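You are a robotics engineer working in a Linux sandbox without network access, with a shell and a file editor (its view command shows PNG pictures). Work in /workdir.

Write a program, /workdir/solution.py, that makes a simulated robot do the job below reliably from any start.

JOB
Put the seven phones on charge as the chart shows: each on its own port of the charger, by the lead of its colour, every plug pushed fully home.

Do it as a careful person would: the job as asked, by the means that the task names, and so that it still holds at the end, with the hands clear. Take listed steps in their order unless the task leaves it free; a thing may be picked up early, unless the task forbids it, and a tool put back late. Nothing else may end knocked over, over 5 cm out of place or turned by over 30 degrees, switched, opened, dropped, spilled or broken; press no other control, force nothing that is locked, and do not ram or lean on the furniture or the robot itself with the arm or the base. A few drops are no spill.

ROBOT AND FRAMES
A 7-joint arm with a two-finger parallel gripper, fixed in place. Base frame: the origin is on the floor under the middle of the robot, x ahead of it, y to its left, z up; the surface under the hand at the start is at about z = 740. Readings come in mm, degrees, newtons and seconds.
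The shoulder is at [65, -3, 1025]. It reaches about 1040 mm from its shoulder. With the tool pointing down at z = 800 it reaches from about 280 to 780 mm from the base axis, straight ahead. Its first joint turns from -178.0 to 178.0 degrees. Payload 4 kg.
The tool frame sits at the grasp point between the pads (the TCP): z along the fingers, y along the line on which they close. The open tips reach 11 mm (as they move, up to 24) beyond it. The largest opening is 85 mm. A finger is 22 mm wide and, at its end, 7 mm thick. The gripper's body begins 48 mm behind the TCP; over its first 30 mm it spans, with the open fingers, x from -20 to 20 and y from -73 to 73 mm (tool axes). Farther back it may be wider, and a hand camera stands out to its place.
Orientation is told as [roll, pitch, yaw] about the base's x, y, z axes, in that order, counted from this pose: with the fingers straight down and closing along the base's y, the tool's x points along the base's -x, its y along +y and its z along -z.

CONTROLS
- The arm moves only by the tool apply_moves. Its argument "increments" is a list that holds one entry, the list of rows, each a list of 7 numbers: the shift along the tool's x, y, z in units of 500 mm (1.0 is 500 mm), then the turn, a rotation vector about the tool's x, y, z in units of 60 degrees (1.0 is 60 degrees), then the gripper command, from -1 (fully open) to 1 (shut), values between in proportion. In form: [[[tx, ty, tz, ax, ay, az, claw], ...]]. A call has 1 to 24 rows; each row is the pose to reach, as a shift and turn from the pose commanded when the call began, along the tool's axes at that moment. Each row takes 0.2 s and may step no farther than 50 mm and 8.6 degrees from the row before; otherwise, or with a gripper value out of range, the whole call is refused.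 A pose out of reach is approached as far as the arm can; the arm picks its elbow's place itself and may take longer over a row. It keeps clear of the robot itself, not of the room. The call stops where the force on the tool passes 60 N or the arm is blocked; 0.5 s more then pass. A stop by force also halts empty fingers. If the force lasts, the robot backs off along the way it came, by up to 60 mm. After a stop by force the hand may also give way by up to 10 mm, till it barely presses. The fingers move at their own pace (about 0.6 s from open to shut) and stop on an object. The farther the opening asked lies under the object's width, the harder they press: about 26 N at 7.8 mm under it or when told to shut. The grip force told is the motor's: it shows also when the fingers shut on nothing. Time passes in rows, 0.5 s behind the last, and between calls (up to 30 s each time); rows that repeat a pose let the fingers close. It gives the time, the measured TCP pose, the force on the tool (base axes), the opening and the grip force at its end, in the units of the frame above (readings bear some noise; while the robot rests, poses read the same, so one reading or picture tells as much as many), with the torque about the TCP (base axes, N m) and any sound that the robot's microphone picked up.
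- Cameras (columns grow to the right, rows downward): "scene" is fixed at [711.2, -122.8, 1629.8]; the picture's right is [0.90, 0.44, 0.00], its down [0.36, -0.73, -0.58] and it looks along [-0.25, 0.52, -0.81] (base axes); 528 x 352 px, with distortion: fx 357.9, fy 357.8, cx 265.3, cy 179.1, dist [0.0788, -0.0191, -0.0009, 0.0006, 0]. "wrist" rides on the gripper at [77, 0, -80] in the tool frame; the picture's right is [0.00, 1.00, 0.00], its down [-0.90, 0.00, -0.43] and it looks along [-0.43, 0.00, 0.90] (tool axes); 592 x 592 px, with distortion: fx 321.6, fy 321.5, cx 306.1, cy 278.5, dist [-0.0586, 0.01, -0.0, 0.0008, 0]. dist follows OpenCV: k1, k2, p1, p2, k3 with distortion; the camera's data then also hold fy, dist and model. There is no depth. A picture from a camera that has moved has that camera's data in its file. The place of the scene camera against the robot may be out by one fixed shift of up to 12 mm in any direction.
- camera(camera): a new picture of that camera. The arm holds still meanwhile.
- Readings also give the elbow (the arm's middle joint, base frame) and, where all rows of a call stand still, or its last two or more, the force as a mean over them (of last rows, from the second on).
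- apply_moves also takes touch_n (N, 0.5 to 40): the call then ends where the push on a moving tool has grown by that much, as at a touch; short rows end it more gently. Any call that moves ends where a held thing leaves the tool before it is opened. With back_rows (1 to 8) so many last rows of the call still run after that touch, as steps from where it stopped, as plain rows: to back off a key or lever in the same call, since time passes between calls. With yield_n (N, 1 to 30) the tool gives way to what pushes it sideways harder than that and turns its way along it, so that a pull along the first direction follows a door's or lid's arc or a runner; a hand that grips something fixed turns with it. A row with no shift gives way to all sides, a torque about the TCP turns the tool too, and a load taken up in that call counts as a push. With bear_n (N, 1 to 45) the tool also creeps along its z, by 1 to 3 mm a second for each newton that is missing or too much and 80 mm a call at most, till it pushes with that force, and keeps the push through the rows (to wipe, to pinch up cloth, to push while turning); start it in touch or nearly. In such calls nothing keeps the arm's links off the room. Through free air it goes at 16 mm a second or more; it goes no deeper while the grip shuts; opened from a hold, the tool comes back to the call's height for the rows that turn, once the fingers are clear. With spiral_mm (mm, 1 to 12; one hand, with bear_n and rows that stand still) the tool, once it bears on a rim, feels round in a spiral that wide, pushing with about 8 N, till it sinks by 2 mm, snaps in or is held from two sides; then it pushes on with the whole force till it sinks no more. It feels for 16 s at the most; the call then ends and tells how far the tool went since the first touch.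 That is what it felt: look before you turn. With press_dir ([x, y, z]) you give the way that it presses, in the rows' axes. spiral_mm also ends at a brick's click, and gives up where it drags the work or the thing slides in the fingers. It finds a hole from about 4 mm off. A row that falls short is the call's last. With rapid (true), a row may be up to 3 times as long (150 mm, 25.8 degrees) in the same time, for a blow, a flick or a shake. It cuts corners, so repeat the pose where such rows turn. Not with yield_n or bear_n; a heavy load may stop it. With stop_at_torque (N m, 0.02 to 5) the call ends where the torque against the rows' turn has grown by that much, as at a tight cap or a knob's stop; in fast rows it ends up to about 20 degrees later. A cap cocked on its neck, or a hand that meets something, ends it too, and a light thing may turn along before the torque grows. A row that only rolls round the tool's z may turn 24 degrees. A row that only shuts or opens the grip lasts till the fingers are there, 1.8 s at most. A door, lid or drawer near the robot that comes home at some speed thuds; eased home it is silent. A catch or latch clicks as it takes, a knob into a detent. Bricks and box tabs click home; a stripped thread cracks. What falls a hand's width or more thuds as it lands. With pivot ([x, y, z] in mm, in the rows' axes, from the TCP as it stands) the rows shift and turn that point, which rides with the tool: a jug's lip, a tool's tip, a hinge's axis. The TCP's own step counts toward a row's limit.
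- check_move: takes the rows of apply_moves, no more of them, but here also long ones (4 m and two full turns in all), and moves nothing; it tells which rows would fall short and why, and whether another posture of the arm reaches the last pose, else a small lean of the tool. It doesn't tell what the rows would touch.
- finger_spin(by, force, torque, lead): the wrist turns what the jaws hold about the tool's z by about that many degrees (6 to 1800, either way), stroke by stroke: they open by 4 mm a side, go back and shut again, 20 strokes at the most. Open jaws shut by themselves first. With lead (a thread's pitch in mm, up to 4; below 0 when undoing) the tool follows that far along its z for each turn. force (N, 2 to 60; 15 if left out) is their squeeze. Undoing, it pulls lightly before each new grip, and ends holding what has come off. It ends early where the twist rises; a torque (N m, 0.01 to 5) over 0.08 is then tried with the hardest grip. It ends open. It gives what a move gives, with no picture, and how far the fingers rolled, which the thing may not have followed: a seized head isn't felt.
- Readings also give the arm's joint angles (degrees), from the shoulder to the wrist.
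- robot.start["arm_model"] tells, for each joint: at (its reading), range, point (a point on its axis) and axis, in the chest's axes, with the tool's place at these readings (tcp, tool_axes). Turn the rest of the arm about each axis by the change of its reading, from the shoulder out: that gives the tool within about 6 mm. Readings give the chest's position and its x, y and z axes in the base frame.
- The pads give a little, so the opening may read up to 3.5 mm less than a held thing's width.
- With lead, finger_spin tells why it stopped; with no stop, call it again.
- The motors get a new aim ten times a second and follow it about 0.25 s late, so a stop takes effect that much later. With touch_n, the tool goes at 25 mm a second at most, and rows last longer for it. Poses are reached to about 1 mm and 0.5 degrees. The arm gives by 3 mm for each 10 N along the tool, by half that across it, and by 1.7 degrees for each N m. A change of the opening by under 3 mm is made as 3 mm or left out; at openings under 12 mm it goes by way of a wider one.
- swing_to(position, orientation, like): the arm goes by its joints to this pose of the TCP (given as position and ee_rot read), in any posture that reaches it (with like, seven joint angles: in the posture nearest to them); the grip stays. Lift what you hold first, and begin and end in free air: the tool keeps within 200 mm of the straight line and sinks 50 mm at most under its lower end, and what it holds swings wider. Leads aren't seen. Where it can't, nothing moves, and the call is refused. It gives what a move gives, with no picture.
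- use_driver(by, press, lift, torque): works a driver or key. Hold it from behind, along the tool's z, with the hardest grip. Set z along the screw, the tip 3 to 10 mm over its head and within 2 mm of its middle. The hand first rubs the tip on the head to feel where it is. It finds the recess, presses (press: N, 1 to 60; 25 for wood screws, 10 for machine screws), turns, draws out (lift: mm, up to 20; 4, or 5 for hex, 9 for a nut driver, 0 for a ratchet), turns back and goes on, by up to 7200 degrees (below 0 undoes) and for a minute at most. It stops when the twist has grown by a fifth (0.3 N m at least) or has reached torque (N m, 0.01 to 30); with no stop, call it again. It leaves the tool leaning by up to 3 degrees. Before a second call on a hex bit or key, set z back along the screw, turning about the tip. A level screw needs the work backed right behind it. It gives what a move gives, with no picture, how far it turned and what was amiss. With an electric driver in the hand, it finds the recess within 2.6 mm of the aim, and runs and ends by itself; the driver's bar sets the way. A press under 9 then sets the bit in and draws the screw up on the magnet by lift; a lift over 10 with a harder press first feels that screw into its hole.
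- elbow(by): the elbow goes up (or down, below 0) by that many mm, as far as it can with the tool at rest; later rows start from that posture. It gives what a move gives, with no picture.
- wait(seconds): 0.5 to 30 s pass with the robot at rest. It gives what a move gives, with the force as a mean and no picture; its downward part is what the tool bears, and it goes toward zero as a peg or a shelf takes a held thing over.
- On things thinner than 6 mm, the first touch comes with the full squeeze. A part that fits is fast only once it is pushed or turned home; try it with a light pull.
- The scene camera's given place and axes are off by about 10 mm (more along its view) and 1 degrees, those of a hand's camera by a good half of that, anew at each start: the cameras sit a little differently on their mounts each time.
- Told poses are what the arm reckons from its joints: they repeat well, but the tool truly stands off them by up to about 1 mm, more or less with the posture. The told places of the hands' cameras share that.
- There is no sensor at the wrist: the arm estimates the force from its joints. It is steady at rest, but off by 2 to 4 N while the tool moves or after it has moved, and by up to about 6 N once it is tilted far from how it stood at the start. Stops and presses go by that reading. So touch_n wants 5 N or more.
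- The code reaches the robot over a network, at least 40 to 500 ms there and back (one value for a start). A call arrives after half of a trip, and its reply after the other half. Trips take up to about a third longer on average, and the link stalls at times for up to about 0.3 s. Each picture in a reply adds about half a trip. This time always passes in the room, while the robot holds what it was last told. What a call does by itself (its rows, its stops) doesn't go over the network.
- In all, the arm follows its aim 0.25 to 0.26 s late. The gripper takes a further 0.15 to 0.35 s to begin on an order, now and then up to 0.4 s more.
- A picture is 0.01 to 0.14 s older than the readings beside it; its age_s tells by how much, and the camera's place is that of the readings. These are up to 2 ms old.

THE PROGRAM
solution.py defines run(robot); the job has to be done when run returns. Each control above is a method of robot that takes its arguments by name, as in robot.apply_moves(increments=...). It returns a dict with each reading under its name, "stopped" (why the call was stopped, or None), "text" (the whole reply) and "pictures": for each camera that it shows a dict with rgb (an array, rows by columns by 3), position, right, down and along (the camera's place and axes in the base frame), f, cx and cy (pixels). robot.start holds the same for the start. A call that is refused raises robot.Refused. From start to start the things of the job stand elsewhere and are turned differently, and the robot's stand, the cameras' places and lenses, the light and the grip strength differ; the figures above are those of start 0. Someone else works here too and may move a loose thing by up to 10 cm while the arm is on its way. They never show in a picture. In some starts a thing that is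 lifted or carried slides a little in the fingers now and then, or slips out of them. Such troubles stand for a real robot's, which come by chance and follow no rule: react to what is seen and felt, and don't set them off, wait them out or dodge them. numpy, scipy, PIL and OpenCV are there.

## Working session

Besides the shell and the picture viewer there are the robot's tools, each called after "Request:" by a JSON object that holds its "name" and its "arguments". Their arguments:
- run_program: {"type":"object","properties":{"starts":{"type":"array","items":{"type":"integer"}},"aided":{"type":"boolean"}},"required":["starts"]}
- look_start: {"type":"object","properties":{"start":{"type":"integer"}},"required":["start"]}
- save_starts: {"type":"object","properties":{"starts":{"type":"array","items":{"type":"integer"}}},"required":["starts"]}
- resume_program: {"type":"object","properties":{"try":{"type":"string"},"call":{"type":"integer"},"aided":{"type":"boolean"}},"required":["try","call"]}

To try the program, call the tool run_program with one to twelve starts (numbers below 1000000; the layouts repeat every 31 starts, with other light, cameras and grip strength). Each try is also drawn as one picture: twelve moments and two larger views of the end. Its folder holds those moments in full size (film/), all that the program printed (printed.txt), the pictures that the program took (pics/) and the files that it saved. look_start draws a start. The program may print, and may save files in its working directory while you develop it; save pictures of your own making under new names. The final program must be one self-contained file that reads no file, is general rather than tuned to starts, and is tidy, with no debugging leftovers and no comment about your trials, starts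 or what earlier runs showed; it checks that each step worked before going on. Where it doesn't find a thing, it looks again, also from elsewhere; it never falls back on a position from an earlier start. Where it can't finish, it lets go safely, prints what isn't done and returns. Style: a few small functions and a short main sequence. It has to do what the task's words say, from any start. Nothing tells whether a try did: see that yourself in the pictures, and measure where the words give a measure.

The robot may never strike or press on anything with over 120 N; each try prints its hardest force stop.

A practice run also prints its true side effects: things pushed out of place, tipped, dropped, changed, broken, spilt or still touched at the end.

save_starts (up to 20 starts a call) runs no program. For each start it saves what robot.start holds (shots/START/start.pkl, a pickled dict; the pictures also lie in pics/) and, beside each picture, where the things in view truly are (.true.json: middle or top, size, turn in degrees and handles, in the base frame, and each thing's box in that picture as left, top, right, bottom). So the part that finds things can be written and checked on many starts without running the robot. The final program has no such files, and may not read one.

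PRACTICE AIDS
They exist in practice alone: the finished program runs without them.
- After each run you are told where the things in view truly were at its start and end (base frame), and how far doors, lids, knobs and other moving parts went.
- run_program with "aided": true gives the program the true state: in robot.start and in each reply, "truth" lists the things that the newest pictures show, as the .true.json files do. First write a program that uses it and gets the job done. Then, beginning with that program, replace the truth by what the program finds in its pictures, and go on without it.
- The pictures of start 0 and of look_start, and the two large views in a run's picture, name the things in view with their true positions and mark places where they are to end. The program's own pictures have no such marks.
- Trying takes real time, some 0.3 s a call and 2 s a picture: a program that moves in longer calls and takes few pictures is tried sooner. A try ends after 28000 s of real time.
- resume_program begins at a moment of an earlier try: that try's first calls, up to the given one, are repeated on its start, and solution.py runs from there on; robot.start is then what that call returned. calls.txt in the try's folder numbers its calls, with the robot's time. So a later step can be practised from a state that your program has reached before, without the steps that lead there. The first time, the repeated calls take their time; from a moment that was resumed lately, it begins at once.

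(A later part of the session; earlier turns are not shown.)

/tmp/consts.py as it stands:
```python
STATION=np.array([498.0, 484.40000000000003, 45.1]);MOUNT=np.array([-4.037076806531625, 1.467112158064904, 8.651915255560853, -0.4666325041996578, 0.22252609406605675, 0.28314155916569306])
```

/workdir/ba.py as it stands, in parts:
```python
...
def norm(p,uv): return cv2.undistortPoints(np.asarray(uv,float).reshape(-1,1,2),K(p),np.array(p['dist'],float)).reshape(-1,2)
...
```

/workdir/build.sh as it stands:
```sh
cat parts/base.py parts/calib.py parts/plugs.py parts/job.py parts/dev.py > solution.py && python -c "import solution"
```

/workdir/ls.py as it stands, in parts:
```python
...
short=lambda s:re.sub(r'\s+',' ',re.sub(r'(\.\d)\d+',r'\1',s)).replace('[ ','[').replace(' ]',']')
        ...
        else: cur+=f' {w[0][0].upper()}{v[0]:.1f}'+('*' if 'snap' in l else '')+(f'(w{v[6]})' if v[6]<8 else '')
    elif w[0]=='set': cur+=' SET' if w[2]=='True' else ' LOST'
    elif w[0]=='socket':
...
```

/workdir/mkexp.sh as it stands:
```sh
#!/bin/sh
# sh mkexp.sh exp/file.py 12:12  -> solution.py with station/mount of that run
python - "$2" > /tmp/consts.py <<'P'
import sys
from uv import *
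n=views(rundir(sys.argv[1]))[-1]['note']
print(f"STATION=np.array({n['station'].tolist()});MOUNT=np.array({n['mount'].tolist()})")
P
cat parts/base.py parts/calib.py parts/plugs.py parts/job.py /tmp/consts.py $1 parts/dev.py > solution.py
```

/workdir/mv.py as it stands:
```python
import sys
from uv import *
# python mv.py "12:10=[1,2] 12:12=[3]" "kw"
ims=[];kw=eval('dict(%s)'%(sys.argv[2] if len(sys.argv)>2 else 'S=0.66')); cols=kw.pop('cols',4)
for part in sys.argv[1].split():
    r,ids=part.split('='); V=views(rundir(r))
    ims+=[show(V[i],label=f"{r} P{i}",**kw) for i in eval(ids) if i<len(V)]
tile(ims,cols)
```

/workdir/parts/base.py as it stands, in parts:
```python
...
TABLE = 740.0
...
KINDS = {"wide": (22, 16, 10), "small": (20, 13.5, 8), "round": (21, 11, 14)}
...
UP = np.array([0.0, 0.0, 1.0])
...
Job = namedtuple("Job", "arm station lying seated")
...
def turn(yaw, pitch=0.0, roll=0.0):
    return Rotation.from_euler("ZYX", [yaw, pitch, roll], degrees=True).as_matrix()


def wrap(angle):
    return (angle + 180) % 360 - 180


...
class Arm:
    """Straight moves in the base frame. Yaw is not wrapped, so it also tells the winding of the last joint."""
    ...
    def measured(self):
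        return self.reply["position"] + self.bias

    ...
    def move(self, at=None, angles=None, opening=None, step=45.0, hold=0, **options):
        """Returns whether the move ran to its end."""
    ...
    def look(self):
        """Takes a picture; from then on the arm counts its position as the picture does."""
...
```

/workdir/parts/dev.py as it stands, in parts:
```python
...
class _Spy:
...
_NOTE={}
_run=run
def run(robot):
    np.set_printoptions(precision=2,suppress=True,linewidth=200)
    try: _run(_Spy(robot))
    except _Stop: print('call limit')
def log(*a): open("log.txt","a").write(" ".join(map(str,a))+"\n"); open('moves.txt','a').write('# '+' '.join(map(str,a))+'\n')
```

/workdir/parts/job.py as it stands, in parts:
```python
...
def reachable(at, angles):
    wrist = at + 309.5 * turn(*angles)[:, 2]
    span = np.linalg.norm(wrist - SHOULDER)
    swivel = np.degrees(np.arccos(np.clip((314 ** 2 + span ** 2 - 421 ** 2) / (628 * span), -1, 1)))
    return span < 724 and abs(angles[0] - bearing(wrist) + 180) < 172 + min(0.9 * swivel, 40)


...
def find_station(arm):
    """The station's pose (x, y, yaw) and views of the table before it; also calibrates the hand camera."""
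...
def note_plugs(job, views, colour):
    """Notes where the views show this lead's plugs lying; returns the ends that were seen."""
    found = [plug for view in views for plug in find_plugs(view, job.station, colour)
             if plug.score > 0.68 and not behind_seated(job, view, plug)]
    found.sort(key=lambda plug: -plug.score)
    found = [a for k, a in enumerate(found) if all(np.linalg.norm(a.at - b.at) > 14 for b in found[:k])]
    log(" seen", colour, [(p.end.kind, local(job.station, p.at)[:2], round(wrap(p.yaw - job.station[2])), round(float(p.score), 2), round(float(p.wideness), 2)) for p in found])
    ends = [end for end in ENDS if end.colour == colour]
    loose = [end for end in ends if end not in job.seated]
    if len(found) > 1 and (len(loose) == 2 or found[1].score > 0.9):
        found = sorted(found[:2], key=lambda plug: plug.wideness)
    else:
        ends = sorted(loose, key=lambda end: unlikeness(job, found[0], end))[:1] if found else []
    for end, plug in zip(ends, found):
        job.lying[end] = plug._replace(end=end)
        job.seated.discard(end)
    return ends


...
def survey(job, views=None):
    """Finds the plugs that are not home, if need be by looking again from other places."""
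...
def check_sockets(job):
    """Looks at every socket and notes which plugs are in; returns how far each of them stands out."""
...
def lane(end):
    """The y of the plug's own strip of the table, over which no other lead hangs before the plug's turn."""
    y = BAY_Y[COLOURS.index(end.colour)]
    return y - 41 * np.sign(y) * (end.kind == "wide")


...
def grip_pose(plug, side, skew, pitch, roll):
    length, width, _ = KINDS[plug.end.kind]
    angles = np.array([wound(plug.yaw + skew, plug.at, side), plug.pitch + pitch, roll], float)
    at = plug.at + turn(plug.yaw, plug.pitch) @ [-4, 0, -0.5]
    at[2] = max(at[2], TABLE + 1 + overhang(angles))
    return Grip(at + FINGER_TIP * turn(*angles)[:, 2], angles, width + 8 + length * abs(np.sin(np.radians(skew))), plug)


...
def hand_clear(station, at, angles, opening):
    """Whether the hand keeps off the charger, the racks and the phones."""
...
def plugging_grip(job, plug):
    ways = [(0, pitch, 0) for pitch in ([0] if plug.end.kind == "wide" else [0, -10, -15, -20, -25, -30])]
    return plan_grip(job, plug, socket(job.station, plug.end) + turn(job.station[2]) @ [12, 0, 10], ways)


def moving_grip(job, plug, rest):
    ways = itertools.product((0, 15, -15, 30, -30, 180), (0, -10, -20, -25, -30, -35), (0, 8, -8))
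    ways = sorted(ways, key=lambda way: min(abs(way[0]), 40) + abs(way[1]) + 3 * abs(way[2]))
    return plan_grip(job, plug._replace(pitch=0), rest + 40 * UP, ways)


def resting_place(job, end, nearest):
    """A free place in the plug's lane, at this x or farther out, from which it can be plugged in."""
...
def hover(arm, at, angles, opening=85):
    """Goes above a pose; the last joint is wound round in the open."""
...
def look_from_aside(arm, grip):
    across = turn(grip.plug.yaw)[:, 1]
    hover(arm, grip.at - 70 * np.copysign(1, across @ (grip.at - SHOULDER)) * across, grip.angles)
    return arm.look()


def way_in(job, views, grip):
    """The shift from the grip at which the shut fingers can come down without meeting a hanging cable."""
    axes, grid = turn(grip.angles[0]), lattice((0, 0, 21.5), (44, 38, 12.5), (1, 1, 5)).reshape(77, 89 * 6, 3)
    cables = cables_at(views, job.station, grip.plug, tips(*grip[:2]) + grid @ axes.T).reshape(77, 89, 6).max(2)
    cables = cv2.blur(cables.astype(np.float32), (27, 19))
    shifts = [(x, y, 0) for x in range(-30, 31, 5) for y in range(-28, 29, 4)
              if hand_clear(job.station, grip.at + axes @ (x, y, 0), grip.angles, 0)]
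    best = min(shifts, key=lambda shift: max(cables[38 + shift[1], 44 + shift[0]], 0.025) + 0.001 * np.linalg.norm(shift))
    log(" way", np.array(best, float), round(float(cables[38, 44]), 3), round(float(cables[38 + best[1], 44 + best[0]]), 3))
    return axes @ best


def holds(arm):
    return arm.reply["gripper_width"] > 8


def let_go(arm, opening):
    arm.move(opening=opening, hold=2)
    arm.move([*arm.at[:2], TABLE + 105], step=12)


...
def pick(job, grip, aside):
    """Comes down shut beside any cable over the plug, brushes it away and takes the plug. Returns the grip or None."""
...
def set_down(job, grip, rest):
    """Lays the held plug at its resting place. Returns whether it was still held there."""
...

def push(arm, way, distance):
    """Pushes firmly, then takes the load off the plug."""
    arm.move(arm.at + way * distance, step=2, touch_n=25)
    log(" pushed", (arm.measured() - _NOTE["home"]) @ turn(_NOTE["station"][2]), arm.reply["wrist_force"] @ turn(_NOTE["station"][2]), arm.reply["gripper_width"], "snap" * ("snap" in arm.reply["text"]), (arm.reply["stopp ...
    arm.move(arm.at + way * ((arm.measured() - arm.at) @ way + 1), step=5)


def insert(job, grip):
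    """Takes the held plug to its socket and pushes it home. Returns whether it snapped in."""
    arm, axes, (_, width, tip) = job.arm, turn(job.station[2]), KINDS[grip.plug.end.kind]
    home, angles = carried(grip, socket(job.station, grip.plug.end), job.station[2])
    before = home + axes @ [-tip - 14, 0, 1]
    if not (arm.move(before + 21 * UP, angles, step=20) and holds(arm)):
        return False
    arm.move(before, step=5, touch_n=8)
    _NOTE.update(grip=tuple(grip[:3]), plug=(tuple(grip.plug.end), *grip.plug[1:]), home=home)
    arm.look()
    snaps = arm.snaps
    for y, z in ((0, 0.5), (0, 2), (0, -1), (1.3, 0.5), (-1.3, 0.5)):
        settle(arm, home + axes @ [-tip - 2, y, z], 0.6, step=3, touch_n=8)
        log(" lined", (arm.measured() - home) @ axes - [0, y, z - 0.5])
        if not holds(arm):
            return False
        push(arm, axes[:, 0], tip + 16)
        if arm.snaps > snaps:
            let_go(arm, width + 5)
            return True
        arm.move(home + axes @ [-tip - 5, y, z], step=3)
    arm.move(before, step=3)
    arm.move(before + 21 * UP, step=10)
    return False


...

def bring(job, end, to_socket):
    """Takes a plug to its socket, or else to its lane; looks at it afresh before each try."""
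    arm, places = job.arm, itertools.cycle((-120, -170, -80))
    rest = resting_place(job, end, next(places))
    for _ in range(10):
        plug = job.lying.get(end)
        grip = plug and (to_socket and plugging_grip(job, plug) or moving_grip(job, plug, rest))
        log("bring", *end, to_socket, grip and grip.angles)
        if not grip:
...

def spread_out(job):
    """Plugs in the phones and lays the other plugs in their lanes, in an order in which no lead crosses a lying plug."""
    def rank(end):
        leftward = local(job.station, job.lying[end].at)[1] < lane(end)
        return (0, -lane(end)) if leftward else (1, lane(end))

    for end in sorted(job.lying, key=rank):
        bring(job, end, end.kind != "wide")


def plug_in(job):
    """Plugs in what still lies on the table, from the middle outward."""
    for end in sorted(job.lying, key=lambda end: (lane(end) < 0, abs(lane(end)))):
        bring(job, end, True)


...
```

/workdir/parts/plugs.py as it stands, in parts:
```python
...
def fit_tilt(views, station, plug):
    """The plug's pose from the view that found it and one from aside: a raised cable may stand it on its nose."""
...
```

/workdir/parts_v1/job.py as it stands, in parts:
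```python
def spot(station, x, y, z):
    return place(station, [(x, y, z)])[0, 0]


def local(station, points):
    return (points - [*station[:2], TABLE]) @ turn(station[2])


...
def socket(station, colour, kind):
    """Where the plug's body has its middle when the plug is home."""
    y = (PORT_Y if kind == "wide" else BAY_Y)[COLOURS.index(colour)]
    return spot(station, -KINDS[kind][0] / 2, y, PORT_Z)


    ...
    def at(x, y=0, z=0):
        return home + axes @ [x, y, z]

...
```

View /workdir/v/a.png

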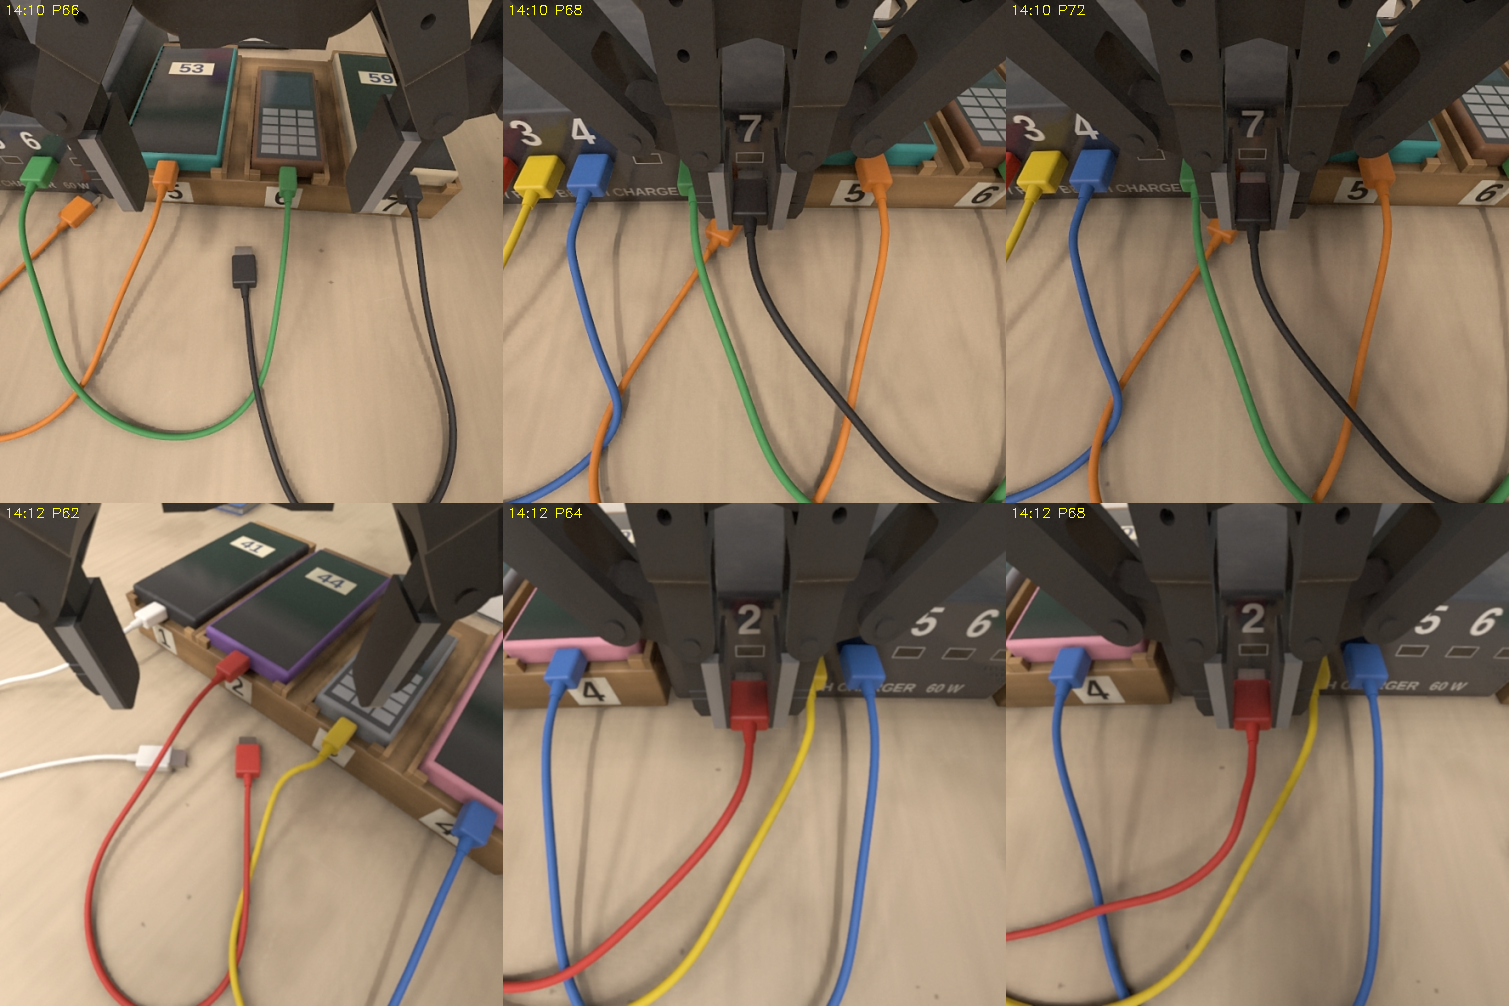

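```bash
cd /workdir && cp -r parts parts_v3 && python - <<'E'
p='parts/job.py'; s=open(p).read()
s=s.replace('''             if plug.score > 0.68 and''','''             if plug.score > 0.72 and''')
s=s.replace('''max(cables[38 + shift[1], 44 + shift[0]], 0.025)''','''max(cables[38 + shift[1], 44 + shift[0]], 0.06)''')
s=s.replace('''((0, 0.5), (0, 2), (0, -1), (1.3, 0.5), (-1.3, 0.5))''','''((0, -0.5), (0, -2), (0, 1), (0, 2.5), (1.3, -0.5), (-1.3, -0.5))''')
s=s.replace('''def push(arm, way, distance):''','''def strand_over(job, plug):
    """The y of the plugged-in lead that hangs over this plug too near to its socket to be brushed aside, or None."""
    x, y, _ = local(job.station, plug.at)
    nearest = min((local(job.station, socket(job.station, end))[1] for end in job.seated), key=lambda at: abs(at - y), default=np.inf)
    return nearest if abs(nearest - y) < min(28, (x + 115) * 0.7) else None


def dragging_grip(job, plug):
    """A wide grip, square to the station, that takes in the plug and any lead that hangs over it."""
    (x, y, _), strand = local(job.station, plug.at), strand_over(job, plug)
    middle, skew = y if strand is None else strand, wrap(job.station[2] - plug.yaw)
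    for back, pitch, side in itertools.product((0, 5, 10), (0, -10, -20, -30), (job.arm.side(), -job.arm.side())):
        moved = plug._replace(at=spot(job.station, x - back, middle, 4.5), pitch=0)
        grip = grip_pose(moved, side, np.clip(skew, -60, 60), pitch, 0)
        grip = grip._replace(opening=min(grip.opening + 10 + 2 * abs(middle - y), 80))
        if reachable(grip.at + 40 * UP, grip.angles) and hand_clear(job.station, *grip[:3]):
            return grip
    return None


def drag(job, plug, rest):
    """Draws a plug along the table, first away from the station and then into its lane."""
    arm, grip = job.arm, dragging_grip(job, plug)
    log(" drag", grip and (grip.angles, grip.opening))
    if not grip:
        return
    hover(arm, *grip[:3])
    arm.move(grip.at + 40 * UP, step=15)
    arm.move(grip.at, step=5, touch_n=8)
    log(" down", arm.measured() - grip.at, arm.reply["wrist_force"])
    if np.linalg.norm(arm.measured() - grip.at) < 4:
        arm.move(opening=KINDS[plug.end.kind][1] - 6, hold=4)
        log(" shut", arm.measured() - grip.at, arm.reply["gripper_width"], arm.reply["grip_force"])
        shift = (rest - grip.plug.at) @ turn(job.station[2])
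        for part in (shift * [1, 0, 0], shift):
            arm.move(grip.at + turn(job.station[2]) @ part + 2 * UP, step=5, touch_n=12)
        log(" dragged", arm.measured() - grip.at - turn(job.station[2]) @ shift, arm.reply["gripper_width"])
        job.lying[plug.end] = plug._replace(at=grip.plug.at + (arm.measured() - grip.at) * [1, 1, 0], yaw=job.station[2], pitch=0)
    let_go(arm, arm.opening + 16)


def push(arm, way, distance):''')
a=s.index('def bring('); b=s.index('def spread_out')
s=s[:a]+'''def look_closely(job, end, rest):
    """Looks at a plug from above till it lies as expected. Returns the view and the hand's pose, or None."""
    for _ in range(4):
        plug = job.lying.get(end)
        if not plug:
            break
        grip = plugging_grip(job, plug) or moving_grip(job, plug, rest) or grip_pose(plug._replace(yaw=job.station[2]), job.arm.side(), 0, -20, 0)
        log("bring", *end, _NOTE["to"], grip.angles)
        _NOTE.update(plug=(tuple(plug.end), *plug[1:]), grip=tuple(grip[:3]))
        hover(job.arm, *grip[:2])
        view = job.arm.look()
        if end not in note_plugs(job, [view], end.colour):
            survey(job)
        elif np.linalg.norm(plug.at - job.lying[end].at) < 25 and abs(wrap(plug.yaw - job.lying[end].yaw)) < 35:
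            return view, grip
    return None, None


def bring(job, end, to_socket):
    """Takes a plug to its socket, or else to its lane; looks at it afresh before each try."""
    arm, missed = job.arm, False
    _NOTE["to"] = to_socket
    for attempt, nearest in enumerate((-80, -110, -140) * 3):
        rest = resting_place(job, end, nearest)
        view, grip = look_closely(job, end, rest)
        if not view:
            return
        plug = job.lying[end]
        if not to_socket and abs(local(job.station, plug.at)[1] - lane(end)) < 16 and plugging_grip(job, plug):
            return
        if missed or (strand_over(job, plug) is not None and attempt % 3 < 2) or not moving_grip(job, plug, rest):
            drag(job, plug, resting_place(job, end, nearest - 25))
            missed = False
            continue
        views = [view, look_from_aside(arm, grip)]
        plug = fit_tilt(views, job.station, plug)
        straight = to_socket and plugging_grip(job, plug)
        grip = straight or moving_grip(job, plug, rest)
        grip = grip and pick(job, grip, way_in(job, views, grip))
        if not grip:
            missed = attempt > 0
            continue
        arm.move(arm.at + 55 * UP, step=15)
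        if straight and holds(arm) and insert(job, grip):
            job.seated.add(end)
            del job.lying[end]
            return
        if set_down(job, grip, rest) and not to_socket:
            return


'''+s[b:]
open(p,'w').write(s)
p='ls.py'; s=open(p).read()
s=s.replace("""    elif w[0]=='set':""","""    elif w[0]=='drag': cur+=' DRAG'+short(l[5:]).replace('array','').replace('np.float64','')
    elif w[0]=='dragged': cur+=' >'+short(l[8:])
    elif w[0]=='set':""")
open(p,'w').write(s)
E
cat exp/e1.py | head -30
cat > exp/e2.py <<'E'


def run(robot):
    arm = Arm(robot); arm.mount = MOUNT
    job = Job(arm, STATION, {}, set())
    _NOTE.update(station=STATION, mount=MOUNT)
    arm.move([*arm.at[:2], TABLE + 130], opening=85)
    check_sockets(job)
    survey(job)
    for end in sorted(job.lying, key=lambda end: (lane(end) < 0, abs(lane(end)))):
        bring(job, end, True)
        if WHICH and end == WHICH: break
    check_sockets(job)
E
(cat exp/e2.py; echo 'WHICH=None') > /tmp/e.py; sh mkexp.sh /tmp/e.py 14:12; grep -n "PIC 5[89]" runs/014_start12/moves.txt; sed -n 366,371p runs/014_start12/calls.txt | cut -c1-150
```

```text
def run(robot):
    arm = Arm(robot); arm.mount = MOUNT; arm.opening = 85
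    job = Job(arm, STATION, {}, set()); _NOTE.update(station=STATION, mount=MOUNT)
    for end, shift, spin, force in ((End("red","wide"), (0,30,0), 0, 6), (End("red","wide"), (-40,0,0), 30, 6), (End("yellow","round"), (-20,10,0), 0, 6), (End("yellow","wide"), (0,-30,0), 0, 12)):
        note_plugs(job, [arm.look()], end.colour)
        plug = job.lying[end]
        grip = grip_pose(plug, arm.side(), 0, 0, 0)
        note_plugs(job, [hover(arm, grip)], end.colour)
        plug = job.lying[end]
        grip = grip_pose(plug, arm.side(), 0, 0, 0)
        arm.move(opening=0)
        top = plug.at + [0,0,FINGER_TIP]
        arm.move(top + 12*UP, grip.angles, step=15)
        arm.move(top, step=2, touch_n=force)
        log("touch", tips(arm.measured(), arm.angles)[2]-TABLE, arm.reply["wrist_force"])
        arm.move(arm.at + turn(plug.yaw) @ shift, arm.angles + [spin,0,0], step=4, bear_n=force)
        log("slid", tips(arm.measured(), arm.angles)[2]-TABLE, arm.reply["wrist_force"], arm.reply["text"][-200:])
        arm.sync()
        arm.move(arm.at + 65*UP, step=15)
        arm.move(opening=85)
        log("err", arm.measured()-arm.at)
        note_plugs(job, [arm.look()], end.colour)
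536:369 PIC 58 plug_in/bring
540:371 PIC 59 plug_in/bring
366 532.6 s apply_moves
367 534.0 s apply_moves
368 536.3 s apply_moves
369 536.4 s camera
370 539.0 s apply_moves
371 539.1 s camera
```

```bash
cd /workdir && python - <<'E'
p='parts/dev.py'; s=open(p).read()
s=s.replace('''    try: _run(_Spy(robot))''','''    try: (_run if robot.start['t']<1 else _resume)(_Spy(robot))''')
s+='''
def _resume(robot):
    arm = Arm(robot)
    arm.move([*arm.at[:2], TABLE + 150], opening=85)
    station, views = find_station(arm)
    job = Job(arm, station, {}, set())
    _NOTE.update(station=station, mount=arm.mount)
    check_sockets(job)
    survey(job)
    plug_in(job)
    check_sockets(job)
'''
open(p,'w').write(s)
E
sh build.sh
```

```text
(no output)
```

Request:
{"name": "run_program", "arguments": {"starts": [43,44,33,41,14,15]}}

```text
start 43: the program ran to its end; ended at 1358 s after 902 calls; force stops 0; side effects: none; picture: runs/015_start43/film.png
truly, at the start (base frame, mm): white phone lead middle [135.0, 592.0, 742.0]; wide white plug middle [177.0, 691.0, 744.0], turned -11.0 degrees; small white plug middle [134.0, 699.0, 744.0], turned -11.0 degrees; red phone lead middle [178.0, 455.0, 743.0]; wide red plug middle [223.0, 552.0, 745.0], turned -13.0 degrees; small red plug middle [180.0, 563.0, 744.0], turned -13.0 degrees; yellow phone lead middle [229.0, 483.0, 743.0]; wide yellow plug middle [318.0, 543.0, 744.0], turned -44.0 degrees; round yellow plug middle [289.0, 577.0, 744.0], turned -44.0 degrees; blue phone lead middle [304.0, 365.0, 742.0]; wide blue plug middle [402.0, 411.0, 744.0], turned -53.0 degrees; small blue plug middle [375.0, 446.0, 744.0], turned -53.0 degrees; orange phone lead middle [407.0, 368.0,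 742.0]; wide orange plug middle [476.0, 455.0, 744.0], turned -61.0 degrees; small orange plug middle [498.0, 416.0, 744.0], turned -61.0 degrees; green phone lead middle [494.0, 229.0, 743.0]
truly, at the end (base frame, mm): white phone lead middle [276.0, 596.0, 773.0]; wide white plug middle [433.0, 534.0, 777.0], turned -45.0 degrees; small white plug middle [214.0, 753.0, 777.0], turned -45.0 degrees; red phone lead middle [308.0, 541.0, 761.0]; wide red plug middle [452.0, 515.0, 777.0], turned -45.0 degrees; small red plug middle [272.0, 695.0, 777.0], turned -45.0 degrees; yellow phone lead middle [322.0, 504.0, 761.0]; wide yellow plug middle [471.0, 496.0, 777.0], turned -45.0 degrees; round yellow plug middle [321.0, 629.0, 786.0], turned -46.0 degrees; blue phone lead middle [368.0, 457.0, 757.0]; wide blue plug middle [491.0, 477.0, 777.0], turned -45.0 degrees; small blue plug middle [388.0, 579.0, 777.0], turned -45.0 degrees; orange phone lead middle [490.0, 335.0, 758.0]; wide orange plug middle [510.0, 457.0, 777.0], turned -45.0 degrees; small orange plug middle [594.0, 374.0, 777.0], turned -45.0 degrees; green phone lead middle [533.0, 300.0, 758.0]
call limit

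start 44: the program ran to its end; ended at 1073 s after 673 calls; force stops 0; side effects: none; picture: runs/015_start44/film.png
truly, at the start (base frame, mm): white phone lead middle [34.0, 634.0, 742.0]; wide white plug middle [125.0, 691.0, 744.0], turned -46.0 degrees; small white plug middle [95.0, 722.0, 744.0], turned -46.0 degrees; red phone lead middle [117.0, 426.0, 743.0]; wide red plug middle [156.0, 525.0, 745.0], turned -9.0 degrees; small red plug middle [113.0, 534.0, 744.0], turned -10.0 degrees; yellow phone lead middle [173.0, 468.0, 744.0]; wide yellow plug middle [240.0, 540.0, 744.0], turned -37.0 degrees; round yellow plug middle [207.0, 569.0, 744.0], turned -37.0 degrees; blue phone lead middle [319.0, 371.0, 743.0]; wide blue plug middle [381.0, 462.0, 744.0], turned -23.0 degrees; small blue plug middle [338.0, 473.0, 744.0], turned -22.0 degrees; orange phone lead middle [287.0, 313.0, 743.0]; wide orange plug middle [388.0, 399.0, 745.0], turned -63.0 degrees; small orange plug middle [386.0, 245.0, 744.0], turned -111.0 degrees; green phone lead middle [445.0, 223.0, 743.0]
truly, at the end (base frame, mm): white phone lead middle [206.0, 597.0, 768.0]; wide white plug middle [363.0, 534.0, 777.0], turned -45.0 degrees; small white plug middle [143.0, 754.0, 777.0], turned -45.0 degrees; red phone lead middle [234.0, 544.0, 758.0]; wide red plug middle [382.0, 515.0, 777.0], turned -45.0 degrees; small red plug middle [201.0, 695.0, 777.0], turned -45.0 degrees; yellow phone lead middle [259.0, 506.0, 758.0]; wide yellow plug middle [401.0, 496.0, 777.0], turned -45.0 degrees; round yellow plug middle [261.0, 639.0, 777.0], turned -45.0 degrees; blue phone lead middle [317.0, 448.0, 755.0]; wide blue plug middle [420.0,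 477.0, 777.0], turned -45.0 degrees; small blue plug middle [318.0, 578.0, 777.0], turned -42.0 degrees; orange phone lead middle [402.0, 397.0, 762.0]; wide orange plug middle [439.0, 458.0, 777.0], turned -45.0 degrees; small orange plug middle [520.0, 375.0, 777.0], turned -51.0 degrees; green phone lead middle [456.0, 307.0, 757.0]
Not done: the round green plug is not home.

start 33: the program ran to its end; ended at 1254 s after 901 calls; force stops 0; side effects: none; picture: runs/015_start33/film.png
truly, at the start (base frame, mm): white phone lead middle [-62.0, 768.0, 742.0]; wide white plug middle [45.0, 781.0, 744.0], turned -71.0 degrees; small white plug middle [30.0, 823.0, 744.0], turned -71.0 degrees; red phone lead middle [103.0, 575.0, 743.0]; wide red plug middle [194.0, 626.0, 744.0], turned -49.0 degrees; small red plug middle [170.0, 661.0, 744.0], turned -49.0 degrees; yellow phone lead middle [137.0, 522.0, 743.0]; wide yellow plug middle [242.0, 551.0, 744.0], turned -64.0 degrees; round yellow plug middle [224.0, 588.0, 744.0], turned -61.0 degrees; blue phone lead middle [262.0, 479.0, 742.0]; wide blue plug middle [369.0, 477.0, 744.0], turned -79.0 degrees; small blue plug middle [361.0, 520.0, 744.0], turned -79.0 degrees; orange phone lead middle [263.0, 318.0, 742.0]; wide orange plug middle [343.0, 391.0, 744.0], turned -59.0 degrees; small orange plug middle [365.0, 353.0, 744.0], turned -59.0 degrees; green phone lead middle [423.0, 266.0, 742.0]
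truly, at the end (base frame, mm): white phone lead middle [171.0, 633.0, 765.0]; wide white plug middle [327.0, 569.0, 777.0], turned -45.0 degrees; small white plug middle [108.0, 789.0, 777.0], turned -45.0 degrees; red phone lead middle [198.0, 583.0, 758.0]; small red plug middle [166.0, 730.0, 777.0], turned -44.0 degrees; yellow phone lead middle [312.0, 516.0, 756.0]; wide yellow plug middle [321.0, 578.0, 744.0], turned 52.0 degrees; round yellow plug middle [274.0, 592.0, 787.0], turned 69.0 degrees; blue phone lead middle [262.0, 493.0, 756.0]; small blue plug middle [282.0, 615.0, 776.0], turned -44.0 degrees; orange phone lead middle [374.0, 378.0, 758.0]; green phone lead middle [415.0, 342.0, 758.0]; black phone lead middle [459.0, 309.0, 760.0]; grey keypad phone middle [216.0, 619.0, 768.0], turned 69.0 degrees; purple smartphone middle [227.0, 791.0, 777.0], turned -45.0 degrees; black smartphone middle [169.0, 850.0, 777.0], turned -45.0 degrees
call limit

start 41: the program ran to its end; ended at 779 s after 534 calls; force stops 0; side effects: none; picture: runs/015_start41/film.png
truly, at the start (base frame, mm): white phone lead middle [450.0, 522.0, 742.0]; wide white plug middle [549.0, 480.0, 744.0], turned -101.0 degrees; small white plug middle [557.0, 523.0, 744.0], turned -101.0 degrees; red phone lead middle [412.0, 423.0, 742.0]; wide red plug middle [513.0, 385.0, 744.0], turned -99.0 degrees; small red plug middle [519.0, 429.0, 744.0], turned -99.0 degrees; yellow phone lead middle [421.0, 324.0, 742.0]; wide yellow plug middle [521.0, 285.0, 744.0], turned -99.0 degrees; round yellow plug middle [531.0, 327.0, 744.0], turned -99.0 degrees; blue phone lead middle [461.0, 137.0, 743.0]; wide blue plug middle [564.0, 168.0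, 745.0], turned -62.0 degrees; small blue plug middle [542.0, 206.0, 744.0], turned -61.0 degrees; orange phone lead middle [486.0, 80.0, 743.0]; wide orange plug middle [592.0, 89.0, 744.0], turned -94.0 degrees; small orange plug middle [587.0, 46.0, 744.0], turned -95.0 degrees; green phone lead middle [481.0, -105.0, 744.0]
truly, at the end (base frame, mm): white phone lead middle [567.0, 376.0, 767.0]; wide white plug middle [634.0, 221.0, 777.0], turned -90.0 degrees; small white plug middle [634.0, 530.0, 777.0], turned -90.0 degrees; red phone lead middle [549.0, 322.0, 761.0]; wide red plug middle [634.0, 194.0, 777.0], turned -90.0 degrees; small red plug middle [634.0, 449.0, 777.0], turned -90.0 degrees; yellow phone lead middle [539.0, 267.0, 758.0]; wide yellow plug middle [634.0, 167.0, 777.0], turned -90.0 degrees; round yellow plug middle [638.0, 366.0, 777.0], turned -90.0 degrees; blue phone lead middle [536.0, 201.0, 756.0]; wide blue plug middle [634.0, 140.0, 777.0], turned -90.0 degrees; small blue plug middle [634.0, 285.0, 777.0], turned -90.0 degrees; orange phone lead middle [537.0, 71.0, 756.0]; wide orange plug middle [634.0, 113.0, 777.0], turned -90.0 degrees; small orange plug middle [634.0, -5.0, 777.0], turned -90.0 degrees; green phone lead middle [548.0, 24.0, 762.0]

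start 14: the program ran to its end; ended at 977 s after 622 calls; force stops 0; side effects: none; picture: runs/015_start14/film.png
truly, at the start (base frame, mm): white phone lead middle [464.0, 398.0, 743.0]; wide white plug middle [558.0, 446.0, 745.0], turned -50.0 degrees; small white plug middle [533.0, 482.0, 744.0], turned -51.0 degrees; red phone lead middle [515.0, 384.0, 743.0]; wide red plug middle [611.0, 334.0, 744.0], turned -106.0 degrees; small red plug middle [623.0, 377.0, 744.0], turned -107.0 degrees; yellow phone lead middle [496.0, 230.0, 742.0]; wide yellow plug middle [613.0, 235.0, 744.0], turned -81.0 degrees; round yellow plug middle [585.0, 276.0, 744.0], turned -81.0 degrees; blue phone lead middle [491.0, 179.0, 744.0]; wide blue plug middle [586.0, 144.0, 744.0], turned -102.0 degrees; small blue plug middle [600.0, 170.0, 744.0], turned -100.0 degrees; orange phone lead middle [455.0, 56.0, 742.0]; wide orange plug middle [562.0, 67.0, 744.0], turned -96.0 degrees; small orange plug middle [557.0, 23.0, 744.0], turned -96.0 degrees; green phone lead middle [518.0, -119.0, 742.0]
truly, at the end (base frame, mm): white phone lead middle [620.0, 323.0, 768.0]; wide white plug middle [684.0, 171.0, 778.0], turned -90.0 degrees; small white plug middle [684.0, 481.0, 777.0], turned -90.0 degrees; red phone lead middle [656.0, 206.0, 779.0]; wide red plug middle [684.0, 144.0, 777.0], turned -90.0 degrees; small red plug middle [682.0, 335.0, 769.0], turned -67.0 degrees; yellow phone lead middle [588.0, 216.0, 759.0]; wide yellow plug middle [684.0, 117.0, 777.0], turned -90.0 degrees; round yellow plug middle [688.0, 316.0, 777.0], turned -88.0 degrees; blue phone lead middle [583.0, 163.0, 758.0]; wide blue plug middle [684.0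, 90.0, 777.0], turned -90.0 degrees; small blue plug middle [684.0, 235.0, 777.0], turned -90.0 degrees; orange phone lead middle [582.0, 4.0, 758.0]; wide orange plug middle [684.0, 63.0, 777.0], turned -90.0 degrees; small orange plug middle [684.0, -56.0, 777.0], turned -90.0 degrees; green phone lead middle [586.0, -44.0, 759.0]
Not done: the small red plug is not home.

start 15: the program ran to its end; ended at 710 s after 482 calls; force stops 0; side effects: none; picture: runs/015_start15/film.png
truly, at the start (base frame, mm): white phone lead middle [53.0, 612.0, 742.0]; wide white plug middle [129.0, 688.0, 744.0], turned -33.0 degrees; small white plug middle [92.0, 712.0, 744.0], turned -33.0 degrees; red phone lead middle [169.0, 495.0, 742.0]; wide red plug middle [268.0, 542.0, 744.0], turned -51.0 degrees; small red plug middle [238.0, 573.0, 744.0], turned -48.0 degrees; yellow phone lead middle [182.0, 366.0, 744.0]; wide yellow plug middle [263.0, 439.0, 745.0], turned -40.0 degrees; round yellow plug middle [236.0, 457.0, 748.0], turned -47.0 degrees; blue phone lead middle [241.0, 423.0, 742.0]; wide blue plug middle [325.0, 490.0, 744.0], turned -40.0 degrees; small blue plug middle [292.0, 518.0, 744.0], turned -40.0 degrees; orange phone lead middle [386.0, 252.0, 742.0]; wide orange plug middle [412.0, 357.0, 744.0], turned -26.0 degrees; small orange plug middle [451.0, 337.0, 744.0], turned -26.0 degrees; green phone lead middle [475.0, 211.0, 742.0]
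truly, at the end (base frame, mm): white phone lead middle [206.0, 597.0, 767.0]; wide white plug middle [363.0, 534.0, 777.0], turned -45.0 degrees; small white plug middle [144.0, 753.0, 777.0], turned -45.0 degrees; red phone lead middle [231.0, 545.0, 760.0]; wide red plug middle [382.0, 515.0, 777.0], turned -45.0 degrees; small red plug middle [201.0, 695.0, 777.0], turned -45.0 degrees; yellow phone lead middle [262.0, 500.0, 759.0]; wide yellow plug middle [401.0, 496.0, 777.0], turned -45.0 degrees; round yellow plug middle [262.0, 640.0, 777.0], turned -45.0 degrees; blue phone lead middle [297.0, 458.0, 758.0]; wide blue plug middle [420.0, 477.0, 777.0], turned -45.0 degrees; small blue plug middle [317.0, 580.0, 777.0], turned -45.0 degrees; orange phone lead middle [410.0, 342.0, 758.0]; wide orange plug middle [439.0, 458.0, 777.0], turned -45.0 degrees; small orange plug middle [523.0, 374.0, 777.0], turned -45.0 degrees; green phone lead middle [451.0, 307.0, 759.0]
```

```bash
cd /workdir && F='P[0-9]* {[^}]*}$'; echo 43; python ls.py 15:43 300 900 | grep -v "$F" | cut -c1-230 | head -22; echo 33;  python ls.py 15:33 | grep -v "$F" | cut -c1-230 | sed -n 2,40p
```

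```text
43
296 white small plug [85 -15 0] P50 {wh s -104,410,41 1.18;w -74,351,22 1.06} P51 w13.5 P52 P1.9*
318 blue wide plug [33 0 0] P53 {bl w -65,94,-12 1.2} P54 way(-5,0 0.117>0.058) w16.5 P55 P3.1*
341 yellow wide plug [32 0 0] P56 {ye w -83,170,-22 1.16} P57 w16.5 P58 P2.2*
363 red wide plug [60 0 0] P60 {re w -44,223,10 0.74} DRAG (([44.9, 0. , 0.]), (46.5)) w16.5 > [2.1 1.1 1.4] 16.5
373 red wide plug [44.9 0 0] P61 {re w -85,283,27 1.11} P62 tilt(15 z5.0 1.06) w16.8 SET
392 red wide plug [58 0 0] P64 {re w -88,277,12 1.21} P65 tilt(14 z4.5 1.14) w16.5 P66 P2.6*
416 white wide plug [57 -10 0] P68 {wh w -35,348,12 1.14} P69 way(0,0 0.05>0.05) w16.5 SET
433 white wide plug [44.9 0 0] P70 {wh w -65,342,-14 1.11} P71 way(-5,8 0.136>0.05) w16.5 P72 P3.0*
454 orange wide plug [44.9 0 0] P73 {or w -65,-93,14 1.17} P74 way(0,-12 0.169>0.022) w16.5 P75 P3.1*
477 green wide plug [44.9 0 0] P76 {gr w -63,-176,16 1.24} P77 way(0,-12 0.26>0.049) w16.5 P78 P2.9*
505 black wide plug [-333 0 0] P80 {bl w -44,-238,-14 1.0} DRAG (([-315.1, 0. , 0.]), (61.2)) w16.5 > [0.9 0.1 1.6] 16.5
517 black wide plug [-321 0 0] P82 {bl w -57,-253,-7 1.09} DRAG (([-315.1, 0. , 0.]), 80) w16.8 > [1.1 4.1 2.5] 16.8
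529 black wide plug [-317 0 0] P84 {bl w -78,-240,6 1.02} P85 tilt(18 z6.0 0.9) low(0:2.4) low(-38:-0.7) w16.8 P86 L[-14.21, -0.38, -0.8] P-11.9 P-12.2 L[-14.71, -0.59, -3.0] P-13.7 L[-14.14, -0.17, -2.6] P3.7* P87 P88 P89 P90 P91
578 CHECK whs 0.97/-0.25 whw 1.15/-0.0 res 1.14/-0.25 rew 1.12/-1.0 yer 0.3/-3.5 yew 1.13/-1.25 bls 1.24/-0.75 blw 1.03/-0.75 ors 1.05/-0.5 orw 1.19/-1.0 grr 1.23/9.0 grw 1.23/-1.0 bls 0.93/-1.0 blw 0.78/-0.75
692 yellow round plug [-315.1 -20 0] P143 {ye } P144 P145 P146 P147 {ye } P148 P149 P150 P151 {ye } P152 P153 P154 P155 {ye r -2,226,-2 0.92} P156 P157 P158 P159 P160
830 yellow round plug [-315.1 -20 0] P212 {ye } P213 P214 P215 P216 {ye } P217 P218 P219 P220 {ye } P221 P222 P223 P224 {ye r -2,227,-1 0.93} P225 P226 P227 P228 P229
33
28 red small plug [41 -10 0] P14 {re w -64,215,-4 1.23;s -55,257,-4 1.22} P15 w13.7 P16 P2.4*
50 red wide park [41 0 0] P17 {re w -61,213,-2 1.23} P18 way(-5,0 0.103>0.062) w16.3 SET
67 yellow round plug [30 0 0] P19 {ye r -86,187,-33 1.19;w -84,128,-23 1.14} P20 w10.8 P21 P1.6*
88 yellow wide park [22 0 0] P22 {ye w -84,129,-24 1.11} P23 way(-5,0 0.103>0.06) w16.8 SET
105 blue small plug [41 -10 0] P24 {bl w -46,-14,-34 1.12;s -20,22,-34 1.08} P25 way(0,16 0.344>0.035) w13.7 SET
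122 blue small plug [44.9 0 0] P26 {bl s -79,149,31 1.17} P27 way(-5,-8 0.109>0.059) w13.7 P28 P1.2*
144 blue wide park [11 0 0] P29 {bl w -46,-13,-33 1.09} P30 way(-5,8 0.185>0.03) w16.3 SET
163 black small plug [12 0 0] P31 {bl s -140,-279,-32 1.06;w -115,-243,-33 1.05} P32 way(0,0 0.035>0.035) w13.7 P33 P2.1*
185 black wide park [-286 0 0] P35 {bl w -95,-238,26 0.88} P36 way(0,-8 0.178>0.041) w16.8 SET
205 green round plug [-315 0 0] P37 {gr w -52,-178,0 1.2;r -51,-217,9 1.18} P38 w11.3 P39 P2.2*
229 orange small plug [-329 0 0] P41 {or w -126,-56,-14 1.21;s -136,-99,-14 1.09} P42 w13.7 P43 P1.6*
253 orange wide park [-268 0 0] P45 {or w -108,-47,46 1.09} P46 w16.8 SET
269 white wide park [35 -25 0] P47 {wh s -40,471,-26 1.08;w -60,430,-25 1.07} P48 way(-5,0 0.078>0.051) w16.8 SET
291 white small plug [49 -30 0] P49 {wh s -40,467,6 1.13} P50 w13.7 P51 P1.9*
315 blue wide plug [44.9 0 0] P52 {bl w -62,96,-13 1.11} P53 way(0,16 0.613>0.024) w16.8 P54 P1.1*
339 yellow wide plug [37 0 0] P56 {ye w -59,178,-8 1.1} P57 w16.3 P58 P1.1*
362 red wide plug [71 -10 0] P60 {re w -25,245,24 1.08} DRAG (([44.9, 0. , 0.]), (79.9)) w10.8 > [3.8 0.7 0.2] 10.8
374 red wide plug [64 0 0] P62 {re w -29,250,18 1.14} DRAG (([44.9, 0. , 0.]), 80) w10.3 > [8.5 -1.1 -0.1] 10.1
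386 red wide plug [18 0 0] P64 {re w -33,253,-27 1.15} P65 w16.8 P66 P-6.2 L[-11.68, -0.73, 1.78] P-2.7 P2.4*
420 white wide plug [44.9 0 0] P67 {wh w -76,340,-24 1.09} P68 way(0,8 0.168>0.049) w16.3 P69 P-13.8 L[-13.47, 1.3, 0.33] P-6.1 P-1.0 P0.0 P-3.0 P-2.4 SET
475 white wide plug [44.9 0 0] P70 {wh w -90,349,6 1.13} P71 way(0,-12 0.196>0.032) w16.3 P72 P0.3*
496 orange wide plug [44.9 0 0] P73 {or w -65,-96,15 1.1} P74 way(-5,-4 0.085>0.056) w16.3 P75 P2.0*
519 green wide plug [45 0 0] P76 {gr w -51,-178,0 1.23} P77 way(0,0 0.033>0.033) w16.3 P78 P1.1*
541 black wide plug [44.9 0 0] P79 {bl w -65,-261,17 1.1} P80 way(-5,-4 0.087>0.059) w16.8 P81 L[-14.24, -0.13, -0.7] P-13.5 P-3.2 P3.0* P82 P83 P84 P85 P86
629 yellow wide plug [44.9 -20 0] P109 {ye w -9,93,96 0.81} DRAG None
631 yellow wide plug [44.9 -20 0] P110 {ye w -10,93,95 0.8} DRAG None
633 yellow wide plug [44.9 -20 0] P111 {ye w -10,93,97 0.8} DRAG None
635 yellow wide plug [44.9 -20 0] P112 {ye w -10,93,95 0.8} DRAG None
637 yellow wide plug [44.9 -20 0] P113 {ye w -9,93,98 0.81} DRAG None
639 yellow wide plug [44.9 -20 0] P114 {ye w -10,93,95 0.81} DRAG None
641 yellow wide plug [44.9 -20 0] P115 {ye w -9,93,98 0.81} DRAG None
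643 yellow wide plug [44.9 -20 0] P116 {ye w -9,93,98 0.8} DRAG None
645 yellow wide plug [44.9 -20 0] P117 {ye w -8,93,92 0.8} DRAG None
673 yellow round plug [44.9 -20 0] P131 {ye w -6,93,94 0.78} DRAG None
675 yellow round plug [44.9 -20 0] P132 {ye w -9,93,97 0.85} DRAG None
677 yellow round plug [44.9 -20 0] P133 {ye w -9,93,95 0.81} DRAG None
679 yellow round plug [44.9 -20 0] P134 {ye w -9,93,98 0.8} DRAG None
681 yellow round plug [44.9 -20 0] P135 {ye w -9,93,96 0.82} DRAG None
683 yellow round plug [44.9 -20 0] P136 {ye w -9,93,98 0.81} DRAG None
```

```bash
cd /workdir && python mv.py "15:33=[60,62,64,66,67,69,70,79,81] 15:43=[60,61,64,66,68,80,82,84,86,88,89]" "S=0.6,cols=5"
```

```text
(no output)
```

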